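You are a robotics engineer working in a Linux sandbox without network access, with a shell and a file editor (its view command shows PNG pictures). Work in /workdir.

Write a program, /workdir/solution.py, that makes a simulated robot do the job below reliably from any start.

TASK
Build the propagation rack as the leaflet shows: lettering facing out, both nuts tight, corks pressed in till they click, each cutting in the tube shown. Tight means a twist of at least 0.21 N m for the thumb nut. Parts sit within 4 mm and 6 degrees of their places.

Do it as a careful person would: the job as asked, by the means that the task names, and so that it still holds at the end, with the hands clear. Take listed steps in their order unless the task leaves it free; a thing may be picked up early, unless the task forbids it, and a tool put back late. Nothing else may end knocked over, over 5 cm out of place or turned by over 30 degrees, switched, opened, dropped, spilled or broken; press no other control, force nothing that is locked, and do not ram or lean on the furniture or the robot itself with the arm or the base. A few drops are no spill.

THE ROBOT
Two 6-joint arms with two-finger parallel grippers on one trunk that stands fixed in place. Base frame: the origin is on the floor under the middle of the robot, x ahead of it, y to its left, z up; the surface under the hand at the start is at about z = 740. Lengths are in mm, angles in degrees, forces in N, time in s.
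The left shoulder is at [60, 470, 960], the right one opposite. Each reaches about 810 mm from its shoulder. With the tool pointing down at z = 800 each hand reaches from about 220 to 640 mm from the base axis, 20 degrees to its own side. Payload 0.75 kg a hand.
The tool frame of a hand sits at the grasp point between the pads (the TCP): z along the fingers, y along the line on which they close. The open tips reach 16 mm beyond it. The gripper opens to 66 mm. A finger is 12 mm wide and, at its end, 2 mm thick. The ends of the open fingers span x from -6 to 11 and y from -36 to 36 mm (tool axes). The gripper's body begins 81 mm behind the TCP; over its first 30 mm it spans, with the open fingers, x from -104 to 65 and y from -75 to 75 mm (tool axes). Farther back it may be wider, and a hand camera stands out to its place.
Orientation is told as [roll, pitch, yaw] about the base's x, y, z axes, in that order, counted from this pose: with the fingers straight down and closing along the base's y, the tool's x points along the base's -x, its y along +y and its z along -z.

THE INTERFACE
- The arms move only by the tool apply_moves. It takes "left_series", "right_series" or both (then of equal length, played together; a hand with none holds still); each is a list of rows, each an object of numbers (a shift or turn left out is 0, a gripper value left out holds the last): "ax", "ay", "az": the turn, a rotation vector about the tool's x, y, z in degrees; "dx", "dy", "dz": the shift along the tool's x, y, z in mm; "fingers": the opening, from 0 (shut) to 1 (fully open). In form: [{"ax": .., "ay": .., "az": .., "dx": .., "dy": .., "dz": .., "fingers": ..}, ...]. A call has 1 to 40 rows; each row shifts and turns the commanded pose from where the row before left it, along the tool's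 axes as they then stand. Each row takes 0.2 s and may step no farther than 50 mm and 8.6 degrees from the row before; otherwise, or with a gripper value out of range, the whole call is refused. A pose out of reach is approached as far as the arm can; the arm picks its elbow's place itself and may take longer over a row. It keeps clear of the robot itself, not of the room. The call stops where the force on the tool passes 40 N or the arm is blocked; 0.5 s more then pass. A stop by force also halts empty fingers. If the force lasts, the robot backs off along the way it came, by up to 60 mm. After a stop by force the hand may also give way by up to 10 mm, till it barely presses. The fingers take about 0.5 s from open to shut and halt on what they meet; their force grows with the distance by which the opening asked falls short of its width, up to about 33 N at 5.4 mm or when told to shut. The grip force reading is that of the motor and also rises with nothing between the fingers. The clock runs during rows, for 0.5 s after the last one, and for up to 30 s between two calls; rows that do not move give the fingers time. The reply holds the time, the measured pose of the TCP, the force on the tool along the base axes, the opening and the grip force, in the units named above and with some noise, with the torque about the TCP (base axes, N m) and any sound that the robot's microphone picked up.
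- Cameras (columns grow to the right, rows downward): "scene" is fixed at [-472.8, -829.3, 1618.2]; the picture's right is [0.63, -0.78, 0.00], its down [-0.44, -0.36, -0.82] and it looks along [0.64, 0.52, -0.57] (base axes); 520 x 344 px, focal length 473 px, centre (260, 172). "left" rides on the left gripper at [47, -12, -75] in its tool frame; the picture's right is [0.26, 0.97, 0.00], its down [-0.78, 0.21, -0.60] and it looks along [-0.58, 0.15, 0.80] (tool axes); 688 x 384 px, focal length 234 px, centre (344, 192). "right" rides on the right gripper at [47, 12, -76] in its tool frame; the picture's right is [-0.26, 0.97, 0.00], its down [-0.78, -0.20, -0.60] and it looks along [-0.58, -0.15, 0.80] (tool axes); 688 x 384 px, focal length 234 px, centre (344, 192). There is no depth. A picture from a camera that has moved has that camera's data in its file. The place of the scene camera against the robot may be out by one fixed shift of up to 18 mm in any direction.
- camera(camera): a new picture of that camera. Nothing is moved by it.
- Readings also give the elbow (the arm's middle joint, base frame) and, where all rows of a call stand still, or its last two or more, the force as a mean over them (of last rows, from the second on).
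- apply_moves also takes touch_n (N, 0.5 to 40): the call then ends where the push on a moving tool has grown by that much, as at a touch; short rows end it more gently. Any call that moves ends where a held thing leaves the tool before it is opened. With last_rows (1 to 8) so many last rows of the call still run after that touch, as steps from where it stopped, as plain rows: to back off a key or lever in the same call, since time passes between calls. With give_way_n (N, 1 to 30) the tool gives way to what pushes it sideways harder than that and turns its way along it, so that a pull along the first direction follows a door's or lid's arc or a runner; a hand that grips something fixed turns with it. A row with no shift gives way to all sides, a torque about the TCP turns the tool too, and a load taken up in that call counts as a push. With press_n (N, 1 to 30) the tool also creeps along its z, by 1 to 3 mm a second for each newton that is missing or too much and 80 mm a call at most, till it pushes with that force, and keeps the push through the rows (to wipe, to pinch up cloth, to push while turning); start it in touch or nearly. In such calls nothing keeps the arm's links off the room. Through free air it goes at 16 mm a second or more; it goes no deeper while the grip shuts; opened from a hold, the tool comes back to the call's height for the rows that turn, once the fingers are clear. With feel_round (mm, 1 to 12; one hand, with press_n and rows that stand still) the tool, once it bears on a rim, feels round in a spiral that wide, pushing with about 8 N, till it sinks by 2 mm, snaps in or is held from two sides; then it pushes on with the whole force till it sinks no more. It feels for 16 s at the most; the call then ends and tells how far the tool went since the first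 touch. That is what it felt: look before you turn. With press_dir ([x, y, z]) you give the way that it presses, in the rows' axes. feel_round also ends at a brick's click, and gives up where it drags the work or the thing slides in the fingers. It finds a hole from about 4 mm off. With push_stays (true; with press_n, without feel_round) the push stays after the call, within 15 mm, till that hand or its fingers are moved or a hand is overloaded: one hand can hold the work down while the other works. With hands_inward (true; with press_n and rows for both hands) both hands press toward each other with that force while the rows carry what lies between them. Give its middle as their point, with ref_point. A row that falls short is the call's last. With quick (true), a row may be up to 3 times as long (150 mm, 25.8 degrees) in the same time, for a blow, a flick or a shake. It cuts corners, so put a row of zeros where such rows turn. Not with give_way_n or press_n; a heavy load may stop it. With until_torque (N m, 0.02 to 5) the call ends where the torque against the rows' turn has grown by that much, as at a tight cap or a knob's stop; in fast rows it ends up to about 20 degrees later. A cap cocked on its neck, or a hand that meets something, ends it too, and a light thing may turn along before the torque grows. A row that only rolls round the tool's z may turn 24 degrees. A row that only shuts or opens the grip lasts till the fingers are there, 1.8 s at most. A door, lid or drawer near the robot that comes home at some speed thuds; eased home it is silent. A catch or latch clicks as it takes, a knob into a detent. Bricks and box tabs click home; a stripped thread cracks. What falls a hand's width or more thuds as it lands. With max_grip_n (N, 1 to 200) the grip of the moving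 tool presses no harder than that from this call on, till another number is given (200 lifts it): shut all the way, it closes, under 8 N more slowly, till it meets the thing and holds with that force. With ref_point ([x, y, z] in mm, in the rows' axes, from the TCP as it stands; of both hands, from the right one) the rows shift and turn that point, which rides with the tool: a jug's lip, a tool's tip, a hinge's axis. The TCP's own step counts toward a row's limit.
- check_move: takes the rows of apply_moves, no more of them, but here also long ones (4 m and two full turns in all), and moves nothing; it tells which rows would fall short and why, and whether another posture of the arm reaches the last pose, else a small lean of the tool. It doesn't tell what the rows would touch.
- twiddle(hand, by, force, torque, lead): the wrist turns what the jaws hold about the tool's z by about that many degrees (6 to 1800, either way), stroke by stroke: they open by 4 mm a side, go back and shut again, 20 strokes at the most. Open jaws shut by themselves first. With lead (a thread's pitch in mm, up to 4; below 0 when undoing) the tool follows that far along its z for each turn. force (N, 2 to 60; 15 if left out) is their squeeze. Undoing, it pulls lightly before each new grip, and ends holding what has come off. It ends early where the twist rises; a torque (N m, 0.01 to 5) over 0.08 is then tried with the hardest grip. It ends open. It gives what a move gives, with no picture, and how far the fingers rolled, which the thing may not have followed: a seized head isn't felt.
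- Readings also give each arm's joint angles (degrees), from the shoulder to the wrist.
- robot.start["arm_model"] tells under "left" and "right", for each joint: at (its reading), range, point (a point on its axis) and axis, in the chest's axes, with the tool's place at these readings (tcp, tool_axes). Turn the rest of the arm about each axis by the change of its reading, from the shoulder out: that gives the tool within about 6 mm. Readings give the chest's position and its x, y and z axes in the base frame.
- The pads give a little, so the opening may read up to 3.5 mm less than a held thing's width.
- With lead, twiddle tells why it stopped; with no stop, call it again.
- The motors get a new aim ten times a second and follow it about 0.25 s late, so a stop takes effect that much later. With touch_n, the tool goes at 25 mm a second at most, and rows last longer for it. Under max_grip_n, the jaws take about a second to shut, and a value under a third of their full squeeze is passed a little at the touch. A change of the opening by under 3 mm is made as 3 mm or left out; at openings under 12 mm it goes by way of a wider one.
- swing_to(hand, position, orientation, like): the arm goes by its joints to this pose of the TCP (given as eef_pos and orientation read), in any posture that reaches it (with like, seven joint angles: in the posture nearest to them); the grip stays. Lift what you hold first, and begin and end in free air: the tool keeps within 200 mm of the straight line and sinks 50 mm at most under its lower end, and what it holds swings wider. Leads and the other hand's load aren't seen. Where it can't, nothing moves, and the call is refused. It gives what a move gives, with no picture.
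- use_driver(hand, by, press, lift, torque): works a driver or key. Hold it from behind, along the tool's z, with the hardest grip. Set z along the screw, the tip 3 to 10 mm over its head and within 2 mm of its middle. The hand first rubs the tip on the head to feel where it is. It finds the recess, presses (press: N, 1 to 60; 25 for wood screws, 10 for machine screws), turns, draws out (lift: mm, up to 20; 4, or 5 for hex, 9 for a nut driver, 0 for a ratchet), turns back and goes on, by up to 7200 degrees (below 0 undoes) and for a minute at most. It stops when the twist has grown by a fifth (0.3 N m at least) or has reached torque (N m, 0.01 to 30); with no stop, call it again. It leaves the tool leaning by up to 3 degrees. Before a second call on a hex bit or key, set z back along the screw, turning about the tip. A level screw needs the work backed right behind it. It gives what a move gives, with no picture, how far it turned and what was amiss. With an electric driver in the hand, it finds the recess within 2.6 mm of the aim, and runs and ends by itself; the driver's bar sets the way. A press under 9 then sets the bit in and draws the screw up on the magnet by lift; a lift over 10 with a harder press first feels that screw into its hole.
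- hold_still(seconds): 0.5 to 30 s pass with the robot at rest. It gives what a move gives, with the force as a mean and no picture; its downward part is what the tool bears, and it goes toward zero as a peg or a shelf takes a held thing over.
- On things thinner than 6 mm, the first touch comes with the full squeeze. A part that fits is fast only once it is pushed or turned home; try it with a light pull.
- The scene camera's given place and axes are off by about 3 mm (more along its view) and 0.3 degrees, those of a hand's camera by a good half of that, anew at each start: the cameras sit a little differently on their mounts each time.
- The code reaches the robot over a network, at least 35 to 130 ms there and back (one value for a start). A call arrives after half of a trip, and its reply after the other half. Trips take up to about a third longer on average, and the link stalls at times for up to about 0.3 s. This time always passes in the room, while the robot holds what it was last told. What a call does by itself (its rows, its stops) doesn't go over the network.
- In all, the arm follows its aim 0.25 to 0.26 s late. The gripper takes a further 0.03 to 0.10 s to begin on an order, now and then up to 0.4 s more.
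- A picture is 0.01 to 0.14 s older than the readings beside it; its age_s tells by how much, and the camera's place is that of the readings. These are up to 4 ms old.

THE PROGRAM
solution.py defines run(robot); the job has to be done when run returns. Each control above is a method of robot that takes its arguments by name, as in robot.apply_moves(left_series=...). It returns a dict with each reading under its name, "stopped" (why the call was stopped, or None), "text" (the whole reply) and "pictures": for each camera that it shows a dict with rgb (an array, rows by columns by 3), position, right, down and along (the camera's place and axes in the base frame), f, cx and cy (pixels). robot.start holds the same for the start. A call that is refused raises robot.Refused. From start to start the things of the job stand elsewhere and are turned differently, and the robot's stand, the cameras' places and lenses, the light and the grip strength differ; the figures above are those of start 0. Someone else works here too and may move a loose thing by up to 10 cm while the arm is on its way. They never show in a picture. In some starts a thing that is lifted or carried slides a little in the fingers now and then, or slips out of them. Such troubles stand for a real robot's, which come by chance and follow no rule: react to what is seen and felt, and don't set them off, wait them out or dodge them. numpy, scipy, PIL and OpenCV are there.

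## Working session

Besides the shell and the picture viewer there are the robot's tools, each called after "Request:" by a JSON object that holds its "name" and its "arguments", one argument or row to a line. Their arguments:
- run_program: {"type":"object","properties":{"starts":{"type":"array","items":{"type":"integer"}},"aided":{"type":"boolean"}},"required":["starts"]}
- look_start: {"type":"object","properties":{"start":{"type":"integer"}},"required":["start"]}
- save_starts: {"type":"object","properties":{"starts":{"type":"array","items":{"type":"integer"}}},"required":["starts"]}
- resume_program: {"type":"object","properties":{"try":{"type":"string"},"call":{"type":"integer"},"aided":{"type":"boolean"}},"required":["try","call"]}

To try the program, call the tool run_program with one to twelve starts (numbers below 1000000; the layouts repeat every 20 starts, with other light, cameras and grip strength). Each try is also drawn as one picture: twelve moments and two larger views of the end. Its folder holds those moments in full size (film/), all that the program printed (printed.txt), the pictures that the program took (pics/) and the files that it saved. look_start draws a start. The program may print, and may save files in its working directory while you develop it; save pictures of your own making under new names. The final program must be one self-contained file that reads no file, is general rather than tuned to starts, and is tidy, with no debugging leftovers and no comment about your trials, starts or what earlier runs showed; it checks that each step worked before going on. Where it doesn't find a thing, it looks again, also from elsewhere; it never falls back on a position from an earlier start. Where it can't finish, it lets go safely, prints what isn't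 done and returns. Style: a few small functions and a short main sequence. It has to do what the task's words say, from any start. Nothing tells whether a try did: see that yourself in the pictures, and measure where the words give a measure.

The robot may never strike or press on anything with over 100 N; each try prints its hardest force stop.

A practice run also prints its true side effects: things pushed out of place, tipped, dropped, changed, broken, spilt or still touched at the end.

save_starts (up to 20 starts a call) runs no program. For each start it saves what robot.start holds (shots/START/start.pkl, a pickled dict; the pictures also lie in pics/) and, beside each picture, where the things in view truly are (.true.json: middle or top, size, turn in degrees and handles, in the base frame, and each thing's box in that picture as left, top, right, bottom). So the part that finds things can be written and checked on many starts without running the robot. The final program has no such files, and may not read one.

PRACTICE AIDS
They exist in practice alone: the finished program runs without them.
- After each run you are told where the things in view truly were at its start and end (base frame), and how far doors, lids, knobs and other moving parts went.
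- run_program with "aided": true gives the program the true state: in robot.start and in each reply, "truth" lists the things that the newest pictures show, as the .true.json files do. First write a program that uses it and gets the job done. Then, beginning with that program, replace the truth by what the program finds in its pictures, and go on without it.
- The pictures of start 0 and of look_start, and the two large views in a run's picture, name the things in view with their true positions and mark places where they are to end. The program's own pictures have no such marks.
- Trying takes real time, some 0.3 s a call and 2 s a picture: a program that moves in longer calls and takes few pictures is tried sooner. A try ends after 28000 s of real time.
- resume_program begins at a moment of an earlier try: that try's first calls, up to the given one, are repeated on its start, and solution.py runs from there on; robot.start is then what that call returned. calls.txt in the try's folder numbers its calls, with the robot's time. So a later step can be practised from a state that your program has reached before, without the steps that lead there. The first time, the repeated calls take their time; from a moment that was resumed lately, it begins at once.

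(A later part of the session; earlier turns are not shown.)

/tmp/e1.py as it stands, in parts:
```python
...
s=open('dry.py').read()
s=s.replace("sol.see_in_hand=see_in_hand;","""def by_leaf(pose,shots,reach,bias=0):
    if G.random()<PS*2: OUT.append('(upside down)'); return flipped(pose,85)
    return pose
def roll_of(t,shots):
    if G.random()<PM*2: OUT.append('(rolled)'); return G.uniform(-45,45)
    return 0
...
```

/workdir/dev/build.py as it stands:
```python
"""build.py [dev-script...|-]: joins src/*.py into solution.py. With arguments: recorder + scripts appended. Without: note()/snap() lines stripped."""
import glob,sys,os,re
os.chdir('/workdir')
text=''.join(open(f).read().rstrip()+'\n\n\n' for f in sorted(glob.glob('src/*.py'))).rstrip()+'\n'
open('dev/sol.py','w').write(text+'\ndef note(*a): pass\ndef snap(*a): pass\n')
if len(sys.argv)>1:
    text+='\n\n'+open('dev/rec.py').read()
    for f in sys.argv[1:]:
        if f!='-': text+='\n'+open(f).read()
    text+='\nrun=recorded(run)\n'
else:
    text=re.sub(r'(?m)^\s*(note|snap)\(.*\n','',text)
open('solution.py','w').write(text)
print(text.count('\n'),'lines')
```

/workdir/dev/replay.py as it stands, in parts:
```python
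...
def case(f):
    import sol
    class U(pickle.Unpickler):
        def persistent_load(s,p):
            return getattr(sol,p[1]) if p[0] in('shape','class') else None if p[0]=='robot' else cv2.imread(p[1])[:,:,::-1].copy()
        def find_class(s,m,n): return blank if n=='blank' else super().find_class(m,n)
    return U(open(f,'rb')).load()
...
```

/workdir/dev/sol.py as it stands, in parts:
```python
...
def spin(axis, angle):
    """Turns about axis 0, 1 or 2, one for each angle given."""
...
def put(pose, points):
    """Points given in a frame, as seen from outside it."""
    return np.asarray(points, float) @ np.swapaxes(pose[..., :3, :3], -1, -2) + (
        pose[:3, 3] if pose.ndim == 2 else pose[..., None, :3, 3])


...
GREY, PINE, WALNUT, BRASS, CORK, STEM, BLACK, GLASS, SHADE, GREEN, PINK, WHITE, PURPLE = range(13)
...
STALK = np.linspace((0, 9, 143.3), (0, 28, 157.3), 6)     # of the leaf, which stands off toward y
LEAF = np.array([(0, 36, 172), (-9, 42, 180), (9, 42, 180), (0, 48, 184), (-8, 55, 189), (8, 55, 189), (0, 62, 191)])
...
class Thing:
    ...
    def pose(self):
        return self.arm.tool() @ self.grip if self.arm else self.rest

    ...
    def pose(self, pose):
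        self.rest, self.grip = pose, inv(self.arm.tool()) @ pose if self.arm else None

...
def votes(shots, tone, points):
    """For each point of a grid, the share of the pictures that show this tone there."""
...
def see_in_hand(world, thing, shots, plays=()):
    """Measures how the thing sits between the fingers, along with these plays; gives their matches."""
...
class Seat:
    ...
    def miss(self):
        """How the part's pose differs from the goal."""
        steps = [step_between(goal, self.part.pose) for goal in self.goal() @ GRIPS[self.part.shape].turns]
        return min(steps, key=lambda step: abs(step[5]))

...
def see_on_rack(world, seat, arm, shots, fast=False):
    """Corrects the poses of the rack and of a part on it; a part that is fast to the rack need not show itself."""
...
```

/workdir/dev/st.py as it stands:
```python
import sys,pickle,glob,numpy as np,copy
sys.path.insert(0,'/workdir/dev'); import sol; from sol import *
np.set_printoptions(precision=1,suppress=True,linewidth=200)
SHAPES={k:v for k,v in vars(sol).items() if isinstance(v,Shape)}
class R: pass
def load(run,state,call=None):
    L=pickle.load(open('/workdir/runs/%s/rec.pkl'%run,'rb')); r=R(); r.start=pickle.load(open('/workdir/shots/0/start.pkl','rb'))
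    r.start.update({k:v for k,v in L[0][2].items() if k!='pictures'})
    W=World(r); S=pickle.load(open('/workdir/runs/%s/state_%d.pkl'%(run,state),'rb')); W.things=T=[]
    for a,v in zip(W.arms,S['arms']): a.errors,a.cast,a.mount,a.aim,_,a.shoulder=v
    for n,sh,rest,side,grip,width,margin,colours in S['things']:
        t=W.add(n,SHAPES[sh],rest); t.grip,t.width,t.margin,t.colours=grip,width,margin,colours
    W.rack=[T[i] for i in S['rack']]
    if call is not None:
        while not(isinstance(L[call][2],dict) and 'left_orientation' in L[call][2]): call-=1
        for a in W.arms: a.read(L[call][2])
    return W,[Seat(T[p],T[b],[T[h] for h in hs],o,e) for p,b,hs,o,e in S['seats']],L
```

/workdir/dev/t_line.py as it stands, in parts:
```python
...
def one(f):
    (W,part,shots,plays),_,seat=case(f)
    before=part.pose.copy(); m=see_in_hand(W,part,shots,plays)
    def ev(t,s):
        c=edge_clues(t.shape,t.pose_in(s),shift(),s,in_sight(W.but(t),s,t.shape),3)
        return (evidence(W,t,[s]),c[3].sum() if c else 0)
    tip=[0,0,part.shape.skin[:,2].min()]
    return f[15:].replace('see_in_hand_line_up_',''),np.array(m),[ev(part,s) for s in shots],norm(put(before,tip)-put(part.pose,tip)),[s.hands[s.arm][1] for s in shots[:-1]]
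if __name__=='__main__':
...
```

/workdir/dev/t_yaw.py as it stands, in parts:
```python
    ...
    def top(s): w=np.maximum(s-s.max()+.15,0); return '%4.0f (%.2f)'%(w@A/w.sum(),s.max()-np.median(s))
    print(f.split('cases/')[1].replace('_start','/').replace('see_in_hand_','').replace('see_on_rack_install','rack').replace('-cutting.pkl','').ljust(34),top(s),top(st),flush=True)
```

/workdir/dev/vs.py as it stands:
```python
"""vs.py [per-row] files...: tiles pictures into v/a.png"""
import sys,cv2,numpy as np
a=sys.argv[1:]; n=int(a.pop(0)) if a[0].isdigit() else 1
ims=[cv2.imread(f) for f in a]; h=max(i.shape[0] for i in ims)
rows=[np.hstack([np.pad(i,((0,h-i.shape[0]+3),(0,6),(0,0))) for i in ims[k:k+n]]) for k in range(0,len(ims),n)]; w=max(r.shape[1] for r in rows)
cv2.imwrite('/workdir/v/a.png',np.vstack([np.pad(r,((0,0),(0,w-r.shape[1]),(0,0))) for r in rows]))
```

```bash
cd /workdir; grep -n -B22 -A12 "TROUBLE" runs/053_start1008/out.txt | cut -c1-150; ls runs/053_start1011/snap | grep -i "pink\|green\|white"; grep -n "on rack.*cutting" runs/053_start1011/out.txt runs/053_start1002/out.txt runs/053_start1008/out.txt| cut -c1-150
```

```text
880-    stop -3.28 [0.61 0.25 4.  ] 0.27
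881-    stop -3.78 [0.45 0.35 4.5 ] 0.07
882-  worked 0.72 2
883-  together 
884-     base [-0.2   0.09 -0.46 -0.01 -0.05 -0.05]
885-     rail [-0.12  0.06 -0.01  0.11  0.14  0.03]
886-     tube [ 0.07 -0.12  0.08  0.25  0.11 -0.  ]
887-     shot [ 1.25  0.02 -1.24 -0.02  0.06 -0.04] [0.1  0.37 0.6 ]
888-  band 1.0 0.61
889-  on rack tube [ 0.07 -0.12  0.08  0.28  0.14 -0.03]
890-STEP tube state 10 call 956 t 1835
891-  plan tube 1.48 inf
892-  together 
893-     tube [ 1.47  0.27 -0.    0.19  1.19  0.  ] [0.35]
894-take tube right lean 0.76 width 25.0 roll 0
895-    settled 50.68 [ 1.2  -0.19  0.    0.12  0.02  0.16]
896-    stop 32 [ 1.5  -0.64  2.3 ] 0.18
897-    stop 20 [ 0.16 -0.52  0.27] 0.11
898-    stop 10 [-0.08 -0.07  0.23] 0.02
899-    stop 4 [ 0.15  1.63 -0.2 ] -0.27
900-    stop 0 [ 0.67  1.76 -0.52] -0.27
901-  shut [-0.42  2.32  0.84 -0.02  0.02 -0.07] 23.4
902:TROUBLE tube the right arm was stopped: stopped in row 8 (right hand): the held thing left the tool; the commanded pose is now the measured one 
903-  band 13.0 2.44
904-fit tube [ 306.4  -499.56  804.56] 0.58 0.5 179.1 [0.37]
905-AGAIN tube
906-  plan tube 1.48 inf
907-  together 
908-     tube [ 0.12 -0.08 -0.12 -0.13 -0.16  0.  ] [0.34]
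909-take tube right lean 0.38 width 25.0 roll 0
910-    settled 47.68 [ 1.19 -0.19  0.    0.08  0.27 -0.11]
911-    stop 32 [0.6 0.1 1.7] 0.01
912-    stop 20 [ 0.81 -0.3   1.15] 0.02
913-    stop 10 [ 0.44  0.01 -0.1 ] 0.04
914-    stop 4 [ 0.29  0.16 -0.51] 0.05
001_closer_green_cutting.png
055_take_white_cutting.png
056_up_white_cutting.png
057_in_white_cutting.png
058_stuck_white_cutting.png
059_up_white_cutting.png
060_in_white_cutting.png
061_seated_white_cutting.png
062_take_pink_cutting.png
063_take_pink_cutting.png
064_take_pink_cutting.png
065_up_pink_cutting.png
066_in_pink_cutting.png
067_seated_pink_cutting.png
068_take_green_cutting.png
069_take_green_cutting.png
070_take_green_cutting.png
071_up_green_cutting.png
072_in_green_cutting.png
073_seated_green_cutting.png
runs/053_start1011/out.txt:1459:  on rack purple cutting [-1.62 -9.25 -0.77 -5.55  0.8  -1.26]
runs/053_start1011/out.txt:1568:  on rack white cutting [-0.4  -8.92 -0.15 -5.51  0.26  0.17]
runs/053_start1011/out.txt:1677:  on rack pink cutting [  0.04 -11.2    1.32  -6.36  -0.01  -0.22]
runs/053_start1011/out.txt:1793:  on rack green cutting [ -0.9  -15.33   0.99  -8.05   0.36  -0.15]
runs/053_start1002/out.txt:1500:  on rack green cutting [ 0.05 -9.94 -0.65 -5.7  -0.11  0.15]
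runs/053_start1002/out.txt:1565:  on rack pink cutting [-4.82 -9.78 -0.82 -5.46  2.79 -3.  ]
runs/053_start1002/out.txt:1629:  on rack white cutting [ 1.34 -9.81 -0.18 -5.53 -0.55 -1.64]
runs/053_start1002/out.txt:1699:  on rack purple cutting [ -0.25 -11.87   0.38  -6.51  -0.08   1.14]
runs/053_start1008/out.txt:1317:  on rack green cutting [-0.38 -9.65 -0.65 -5.63  0.38 -0.23]
runs/053_start1008/out.txt:1383:  on rack pink cutting [-3.06  0.13 -0.24  0.41  1.72 -1.29]
runs/053_start1008/out.txt:1473:  on rack white cutting [ 2.71 -8.88 -0.78 -4.65 -1.38  1.19]
runs/053_start1008/out.txt:1558:  on rack purple cutting [ -1.89 -13.    -2.02  -6.71   0.43  -1.71]
```

```bash
cd /workdir; python3 dev/vs.py 1 runs/053_start1011/snap/06[2347]_*.png runs/053_start1011/snap/058*.png; ls runs/053_start1011/pics | tail -5; ls runs/053_start1011/film
```

```text
983_right.png
996_right.json
996_right.png
999_left.json
999_left.png
00_0s.png
01_72s.png
02_171s.png
03_364s.png
04_699s.png
05_962s.png
06_1184s.png
07_1619s.png
08_2211s.png
09_2726s.png
10_3187s.png
11_3554s.png
```

View /workdir/v/a.png

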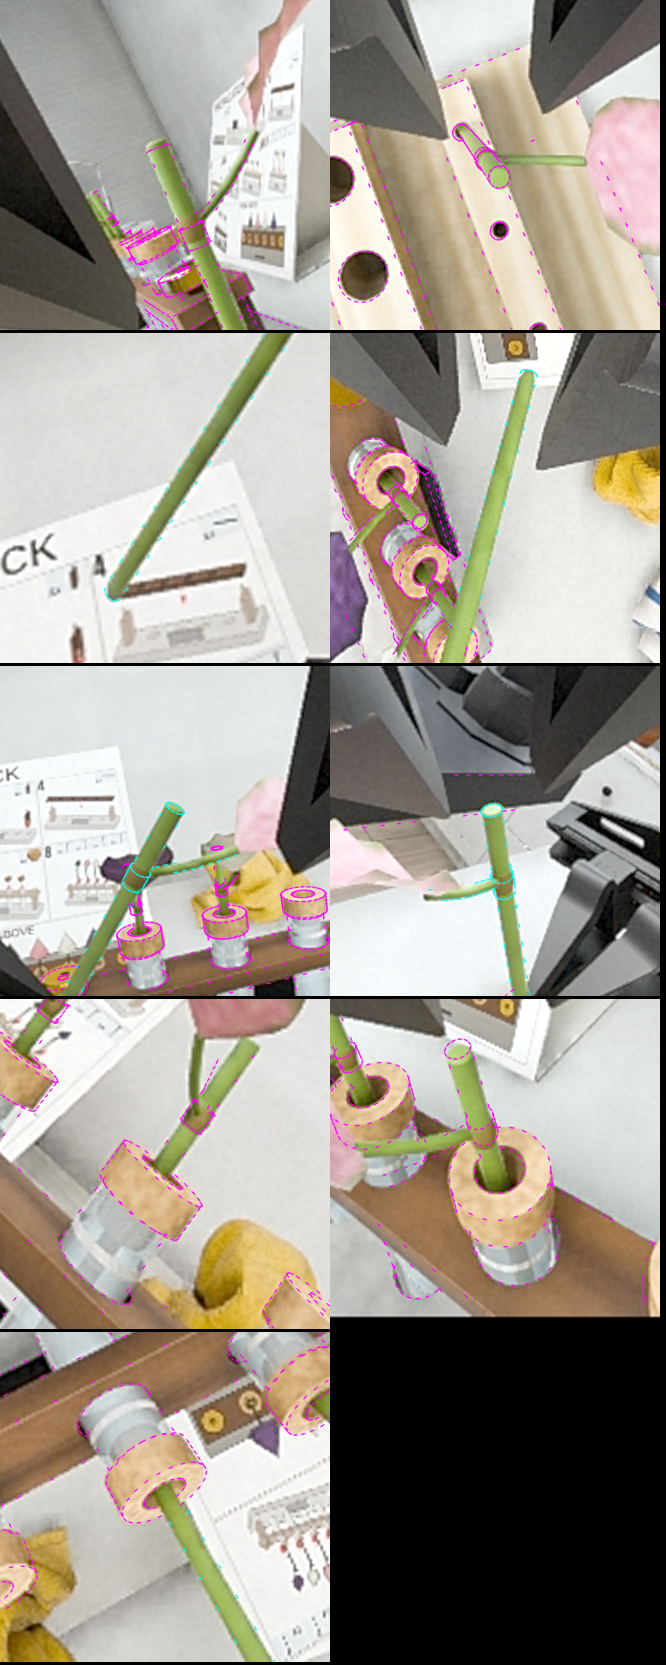

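```bash
cd /workdir; cat dev/replay.py; grep -n "cutting" -i start0/pics/000_scene.json | head -5; ls shots/0; python3 - <<'E'
import json,glob
for f in sorted(glob.glob('/workdir/shots/0/pics/*.true.json'))[:1]:
    d=json.load(open(f)); 
    for t in (d if isinstance(d,list) else d.get('things',d)):
        if 'cutting' in str(t) or 'plate' in str(t) or 'cork' in str(t): print(t)
E
```

```text
"""replay.py RUN... : re-runs a run's own solution against its recorded replies and dumps the cases met on the way."""
import sys,os,glob,pickle,io,types,cv2,numpy as np,time
def make_pickler(mod,f,files):
    shapes={id(v):k for k,v in vars(mod).items() if isinstance(v,mod.Shape)}
    class P(pickle.Pickler):
        def persistent_id(s,o):
            if id(o) in shapes: return ('shape',shapes[id(o)])
            if isinstance(o,type) and o.__module__==mod.__name__: return ('class',o.__name__)
            if isinstance(o,(Robot,mod.Recorder)): return ('robot',)
            if isinstance(o,np.ndarray) and id(o) in files: return ('pic',files[id(o)][0])
        def reducer_override(s,o):
            if isinstance(o,(mod.Shot,mod.Arm,mod.World,mod.Thing,mod.Seat)):
                d=dict(o.__dict__)
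                if 'maps' in d: d['maps']={}
                return (blank,(type(o).__name__,),d)
            return NotImplemented
    return P(f)
def blank(name):
    import sol
    return object.__new__(getattr(sol,name))
def case(f):
    import sol
    class U(pickle.Unpickler):
        def persistent_load(s,p):
            return getattr(sol,p[1]) if p[0] in('shape','class') else None if p[0]=='robot' else cv2.imread(p[1])[:,:,::-1].copy()
        def find_class(s,m,n): return blank if n=='blank' else super().find_class(m,n)
    return U(open(f,'rb')).load()
class Robot:
    class Refused(Exception): pass
    def __init__(s,run,files):
        s.log=pickle.load(open(run+'/rec.pkl','rb')); s.start=s.log[0][2]; s.i=0; s.n=0; s.reg=files; s.off=0
        s.files=sorted([f for f in glob.glob(run+'/pics/*.png') if not os.path.basename(f).startswith('000_')],key=lambda f:int(os.path.basename(f).split('_')[0]))
    def __getattr__(s,name):
        def call(**k):
            s.i+=1; n,k0,r=s.log[s.i]
            if n!=name: raise SystemExit('diverged at %d: %s %s'%(s.i,n,name))
            if isinstance(r,str): raise s.Refused(r)
            if name=='camera':
                r=dict(r); r['pictures']={c:dict(p) for c,p in r['pictures'].items()}
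                a=r['pictures'][k['camera']]['rgb']=cv2.imread(s.files[s.n])[:,:,::-1].copy(); s.reg[id(a)]=(s.files[s.n],a); s.n+=1
                while len(s.reg)>90: s.reg.pop(next(iter(s.reg)))
            return r
        return call
if __name__=='__main__':
    run='/workdir/runs/'+sys.argv[1]; out='/workdir/cases/'+sys.argv[1]; os.makedirs(out,exist_ok=True); os.chdir(out)
    mod=types.ModuleType('solx'); sys.modules['solx']=mod; exec(compile(open(run+'/solution.py').read(),'solx','exec'),vars(mod))
    files={}; R=Robot(run,files); mod.snap=lambda *a:None; mod.keep=lambda *a:''; mod.note=lambda *a:None
    def hook(name):
        f=getattr(mod,name)
        def g(*a,**k):
            fr=sys._getframe(1); t=[x for x in a if isinstance(x,(mod.Thing,mod.Seat))][0]; t=getattr(t,'part',t)
            with open('%04d_%s_%s_%s.pkl'%(R.i,name,fr.f_code.co_name,t.name.replace(' ','-')),'wb') as o: make_pickler(mod,o,files).dump((a,k,fr.f_locals.get('seat')))
            return f(*a,**k)
        setattr(mod,name,g)
    for n in('see_in_hand','see_on_rack','confirm'): hook(n)
    f0=mod.look_at
    def look_at(*a):
        sh=f0(*a); fr=sys._getframe(1)
        if fr.f_code.co_name=='look_closer':
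            with open('%04d_closer_%s.pkl'%(R.i,fr.f_locals['thing'].name.replace(' ','-')),'wb') as o: make_pickler(mod,o,files).dump(((a[0],fr.f_locals['thing'],sh),{},None))
        return sh
    mod.look_at=look_at
    t=time.time(); mod.run(R); os.remove('rec.pkl'); print(sys.argv[1],R.i,len(R.log)-1,round(time.time()-t),open('out.txt').read()[-200:])
pics
start.pkl
{'name': 'name plate', 'centre': [285.0, 255.0, 770.0], 'size': [80.0, 5.0, 42.0], 'yaw': -90.0, 'tilt': 0, 'foot_top_z': [749.0, 791.0], 'box': [415, 40, 484, 65]}
{'name': 'green cutting', 'centre': [426.0, -437.0, 845.0], 'size': [43.0, 78.0, 196.0], 'yaw': -90.0, 'tilt': 3, 'foot_top_z': [745.0, 945.0]}
{'name': 'pink cutting', 'centre': [425.0, -325.0, 845.0], 'size': [43.0, 78.0, 196.0], 'yaw': -90.0, 'tilt': 3, 'foot_top_z': [745.0, 945.0]}
{'name': 'white cutting', 'centre': [426.0, -493.0, 845.0], 'size': [43.0, 78.0, 196.0], 'yaw': -90.0, 'tilt': 3, 'foot_top_z': [745.0, 945.0]}
{'name': 'purple cutting', 'centre': [425.0, -381.0, 845.0], 'size': [43.0, 78.0, 196.0], 'yaw': -90.0, 'tilt': 3, 'foot_top_z': [745.0, 945.0]}
{'name': 'bored cork', 'centre': [335.0, 336.0, 760.0], 'size': [30.0, 29.0, 22.0], 'yaw': -90.0, 'tilt': 0, 'foot_top_z': [749.0, 771.0], 'box': [465, 94, 491, 117]}
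```

```bash
cd /workdir; export OMP_NUM_THREADS=1 OPENBLAS_NUM_THREADS=1; (for r in 053_start1011 053_start1002 053_start1008 053_start1005 052_start911 052_start817 053_start1000 053_start1007 053_start1017 052_start816; do echo $r; done | xargs -P 2 -n 1 python3 dev/replay.py > /tmp/rp.txt 2>&1); cut -c1-150 /tmp/rp.txt
```

```text
Still running in the background as job /tmp/bash_jobs.1000/4b9bb144f104 (pid 6171).
```

```bash
cat /tmp/rp.txt | cut -c1-100; cd /workdir/dev; export OMP_NUM_THREADS=1 OPENBLAS_NUM_THREADS=1; cat > t_roll.py <<'E'
"""t_roll.py: a cutting's turn about its stem as measured before, during and after insertion, against the truth."""
from st import *
from replay import case
sol.note=lambda *a:None; sol.snap=lambda *a:None
TRUE={'053_start1011':(0,-18,-1,-1),'053_start1002':(1,-10,-1,1),'053_start1008':(-4,-6,9,-8),'053_start1005':(-7,1,-3,-3),'052_start911':(-4,-16,-3,-4),'052_start817':(-4,10,-1,-1),
'053_start1000':(-4,-1,-2,1),'053_start1007':(4,-1,-1,-2),'053_start1017':(0,-2,-3,-5),'052_start816':(0,-3,-6,-2)}
A=np.arange(-40,41,2)
def est(t,shots):
    P=t.pose@spin(2,A); s=votes(shots,STEM,put(P,STALK)).mean(1); l=np.max([votes(shots,tone,put(P,LEAF)).mean(1) for tone in(GREEN,PINK,PURPLE)],0)
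    w=np.maximum(s-0.8*s.max(),0)+1e-9
    return '%4.0f(%.2f/%.2f)'%(w@A/w.sum(),s.max(),s[20])
if __name__=='__main__':
  for run,tr in TRUE.items():
    for name,y in zip(('green','pink','white','purple'),tr):
        out=[]
        for kind in('see_in_hand_line_up','see_in_hand_has_entered','see_on_rack_install'):
            f=sorted(glob.glob('/workdir/cases/%s/*_%s_%s-cutting.pkl'%(run,kind,name)))
            if not f: out.append('-'); continue
            a,k,seat=case(f[-1])
            if 'rack' in kind: see_on_rack(*a); t,shots=a[1].part,a[3]; out.append('miss %3.0f'%a[1].miss()[5])
            else:
                try: see_in_hand(*a)
                except Trouble: pass
                t,shots=a[1],a[2]
            out.append(' '.join(est(t,s) for s in([shots[:1],shots[1:]] if 'rack' not in kind else [shots])))
        print(run[-4:],name[:2],'%4d |'%y,' | '.join(out),flush=True)
E
PYTHONPATH=.:$PYTHONPATH python3 t_roll.py
```

```text
053_start1002 1733 1733 182 cpu 172.5 calls 1733

053_start1011 1864 1864 213 cpu 202.0 calls 1864

053_start1008 1643 1643 208 cpu 183.3 calls 1643

053_start1005 1644 1644 223 cpu 196.1 calls 1644

052_start817 1822 1822 181 cpu 160.6 calls 1822

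052_start911 2133 2133 267 cpu 241.3 calls 2133

053_start1000 1586 1586 193 cpu 188.5 calls 1586

053_start1007 1512 1512 198 cpu 193.1 calls 1512

053_start1017 1700 1700 147 cpu 141.5 calls 1700

052_start816 1749 1749 157 cpu 147.6 calls 1749

1011 gr    0 |    0(0.00/0.00)  -10(0.82/0.57) |    0(0.00/0.00)  -20(0.27/0.24) | miss  -0 |    0(0.89/0.89)
1011 pi  -18 |    9(0.84/0.49)   12(0.14/0.14) |   -1(0.75/0.70)    0(0.00/0.00) | miss  -0 |  -17(0.86/0.59)
1011 wh   -1 |   32(0.83/0.55)    3(0.06/0.02) |  -12(0.70/0.56)   11(0.14/0.14) | miss   0 |    2(0.91/0.91)
1011 pu   -1 |    5(0.84/0.68)    0(0.00/0.00) |  -20(0.14/0.00)    0(0.00/0.00) | miss  -1 |   -2(0.90/0.90)
1002 gr    1 |    6(0.28/0.04)    0(0.81/0.73) |    6(0.28/0.00)  -16(0.84/0.72) | miss   0 |    0(0.91/0.91)
1002 pi  -10 |  -20(0.44/0.14)   -5(0.54/0.42) |    3(0.83/0.71)    0(0.00/0.00) | miss  -3 |   -1(0.76/0.75)
1002 wh   -1 |    7(0.63/0.27)    9(0.63/0.21) |    2(0.63/0.58)    0(0.00/0.00) | miss  -2 |    3(0.84/0.84)
1002 pu    1 |   -8(0.28/0.14)    0(0.00/0.00) |   -3(0.39/0.28)    0(0.00/0.00) | miss   1 |   -2(0.88/0.88)
1008 gr   -4 |    7(0.14/0.03)    0(0.00/0.00) |    0(0.00/0.00)   -2(0.43/0.39) | miss  -0 |    0(0.91/0.91)
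1008 pi   -6 |   -0(0.70/0.70)   15(0.38/0.19) |   -2(0.70/0.70)   -7(0.32/0.11) | miss  -1 |   -2(0.90/0.87)
1008 wh    9 |    6(0.56/0.00)   15(0.02/0.00) |    5(0.56/0.03)    0(0.00/0.00) | miss   1 |    4(0.88/0.69)
1008 pu   -8 |   -8(0.56/0.00)    0(0.00/0.00) |  -39(0.14/0.00)    0(0.00/0.00) | miss  -2 |   -9(0.87/0.38)
1005 gr   -7 |    3(0.14/0.14)    0(0.00/0.00) |   14(0.22/0.00)    1(0.04/0.04) | miss   0 |   -5(0.86/0.63)
1005 pi    1 |   13(0.14/0.00)  -13(0.84/0.71) |   16(0.25/0.00)   -6(0.01/0.00) | miss   1 |    1(0.91/0.91)
1005 wh   -3 |    0(0.10/0.10)  -14(0.61/0.57) |   16(0.27/0.00)   33(0.38/0.14) | miss  -1 |   -1(0.90/0.89)
1005 pu   -3 |   17(0.13/0.00)   -3(0.87/0.87) |   18(0.12/0.00)   12(0.82/0.75) | miss  -2 |   -2(0.82/0.75)
t911 gr   -4 |  -21(0.84/0.72)  -13(0.87/0.86) |  -26(0.84/0.62)   -1(0.84/0.84) | miss  -2 |   -0(0.91/0.91)
t911 pi  -16 |  -15(0.14/0.00)  -11(0.27/0.01) |  -19(0.14/0.00)    3(0.84/0.84) | miss  -3 |  -12(0.62/0.32)
t911 wh   -3 |  -21(0.84/0.00)    0(0.00/0.00) |  -13(0.70/0.53)  -34(0.02/0.00) | miss  -2 |   -3(0.91/0.91)
t911 pu   -4 |   17(0.84/0.84)    1(0.25/0.25) |   -4(0.81/0.72)   -5(0.75/0.69) | miss  -3 |    0(0.90/0.90)
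t817 gr   -4 |  -27(0.28/0.00)   -9(0.70/0.57) |  -23(0.28/0.00)   -7(0.67/0.10) | miss  -1 |   -4(0.87/0.66)
t817 pi   10 |    9(0.28/0.00)    0(0.00/0.00) |   13(0.28/0.00)    2(0.84/0.84) | miss   2 |    5(0.79/0.56)
t817 wh   -1 |   -8(0.42/0.20)  -12(0.65/0.41) |   -0(0.42/0.42)    6(0.00/0.00) | miss  -1 |   -1(0.87/0.87)
t817 pu   -1 |    9(0.34/0.02)   -9(0.89/0.86) |   14(0.42/0.00)   10(0.84/0.83) | miss   0 |   -1(0.88/0.88)
1000 gr   -4 |    7(0.42/0.00)  -23(0.64/0.28) |   14(0.41/0.00)   -5(0.08/0.06) | miss  -1 |   -2(0.86/0.83)
1000 pi   -1 |    9(0.38/0.00)    4(0.12/0.00) |   12(0.42/0.00)    0(0.00/0.00) | miss   1 |   -1(0.91/0.91)
1000 wh   -2 |    8(0.28/0.00)   -2(0.73/0.70) |   14(0.38/0.00)   -1(0.68/0.67) | miss  -1 |   -1(0.85/0.83)
1000 pu    1 |    8(0.42/0.00)   -4(0.84/0.84) |   12(0.41/0.00)    0(0.00/0.00) | miss   0 |    1(0.91/0.91)
1007 gr    4 |   10(0.28/0.00)    3(0.63/0.59) |    2(0.27/0.26)    2(0.63/0.57) | miss   3 |    0(0.91/0.91)
1007 pi   -1 |   -2(0.31/0.27)   -1(0.71/0.71) |    2(0.55/0.37)    0(0.00/0.00) | miss  -0 |    0(0.88/0.88)
1007 wh   -1 |   -2(0.50/0.02)  -28(0.04/0.00) |    0(0.51/0.51)    0(0.00/0.00) | miss  -0 |   -0(0.91/0.91)
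1007 pu   -2 |   -4(0.47/0.00)   -8(0.84/0.83) |    0(0.51/0.51)    0(0.00/0.00) | miss  -1 |   -1(0.91/0.90)
1017 gr    0 |  -38(0.28/0.00)   -1(0.72/0.71) |  -34(0.41/0.00)   -4(0.58/0.42) | miss  -0 |   -0(0.83/0.83)
1017 pi   -2 |    1(0.42/0.42)    1(0.86/0.86) |    1(0.42/0.42)   -1(0.77/0.77) | miss  -1 |   -0(0.66/0.66)
1017 wh   -3 |    0(0.56/0.56)   -6(0.47/0.40) |   -1(0.56/0.56)   -2(0.45/0.40) | miss  -3 |    0(0.89/0.89)
1017 pu   -5 |   37(0.46/0.14)   -8(0.87/0.64) |   37(0.45/0.14)    1(0.76/0.70) | miss  -3 |   -1(0.85/0.82)
t816 gr    0 |   -9(0.14/0.00)  -26(0.84/0.56) |   -1(0.14/0.14)    0(0.00/0.00) | miss  -1 |    0(0.91/0.91)
t816 pi   -3 |   10(0.55/0.00)    0(0.00/0.00) |   14(0.40/0.00)    0(0.00/0.00) | miss   0 |   -1(0.91/0.78)
t816 wh   -6 |    8(0.42/0.00)   -6(0.85/0.62) |   14(0.40/0.00)   -0(0.76/0.68) | miss  -1 |   -4(0.56/0.33)
t816 pu   -2 |   16(0.40/0.00)    1(0.27/0.25) |   12(0.52/0.00)   18(0.28/0.27) | miss  -1 |    1(0.86/0.84)
```

```bash
cd /workdir; python3 dev/build.py; cp solution.py keep/final_054.py; awk 'length>120' solution.py; python3 dev/t_unused.py | head -3; python3 -m pyflakes solution.py 2>&1 | head; grep -n -i "note(\|snap(\|traceback\|pickle\|open(\|truth\|imwrite\|debug\|trial\|\bstart [0-9]\|print(" solution.py; grep -n "#" solution.py | grep -v "# ------" | cut -c1-150 | awk -F'#' '{print $2}' | head -50; tail -62 solution.py | head -40
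```

```text
2224 lines
unused run
long edge_clues 40
long route 35
python3.13: No module named pyflakes
2220:        print("Stopped, as %s. Not done: %s." % (trouble, left))
2224:        print("The hands are not clear: %s." % trouble)
 One finger, with y counted from its pad; then the rest of the hand; both in tool axes.
 point, step to the next one, normals of its faces (one at a hole)
 The base's origin is in its top face, with x along it and y toward its back; the trays stand alike.
 a pale band runs round it at that height
 of the leaf, which stands off toward y
 x along its foot, z out of its face
 of the robot; it overhangs the table
 of the table, where other things may lie
 the elbow and the wrist stay bent
 from there to the joints' very ends
 the left camera; the right one mirrors it
 of the shoulder's pose, the joints and the camera's pose
 a step about the wrist that makes up for what has been seen to go amiss
 How well a colour suits each material, from its redness, yellowness and lightness (all logarithms).
 brass may glare white
 the arms keep this much farther from each other than from things
 the base and all that is on it
 hands come close only to pass a thing on
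 top face: z, height
 the least match of a thing that is where it is expected
 so much more leaves no doubt
 taken the wrong way up, it fits best where it is sunk into the ground
 it fits well into the rail, which is as wide and of the same wood
 one that leans on the rail is guessed less well
 x, y, z, yaw, lean and roll of the left hand; the right one mirrors them.
 The cuttings, from left to right as the leaflet shows them.
 before a grip and after it; how much wider than the thing the fingers open
 how a thing may be put down on the table
 how a thing may swing or slide between the pads
 a finger that comes down on it would crush it
 a part is lined up this far above its hole
 a tube slides home by itself
 a straighter elbow cannot hold its height well enough
 N m of twist on top of what a freely running nut takes
 it stays there: once turned, it would lift the upright with it
 through the base's holes from the robot's left to its right
def recover(world, seat, trouble):
    """Finds again what was moved or dropped."""
    for thing in {*get_clear(world), trouble.thing if isinstance(trouble, Lost) else seat.part}:
        if thing.pose is not None and not thing.arm:
            look_closer(world, thing)
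    find_all(world, [])
    if seat.part in world.rack:
        world.rack.remove(seat.part)
    if not seat.part.arm and seat.filled():
        world.rack.append(seat.part)


def build(world, seat):
    if seat.part not in world.rack:
        install(world, seat)
    if seat.part.shape is NUT:
        tighten(world, seat)
    if seat.part.shape is STOPPER and world.clicks() == seat.clicks:
        press_home(world, seat)


def work_through(world, to_do):
    """Fills the seats one by one; after trouble it looks what has happened and tries again."""
    seat, trouble = to_do[0], None
    while to_do:
        try:
            if trouble:
                recover(world, seat, trouble)
            if not (trouble and (seat.part.arm or seat.part in world.rack)):
                seat = next_seat(world, to_do)
            build(world, seat)
            to_do.remove(seat)
            trouble = None
        except (Trouble, world.robot.Refused, LookupError, ValueError) as error:
            trouble, seat.failures = error, seat.failures + 1
            if seat.failures == 19:
                raise


def clear_hands(world):
```

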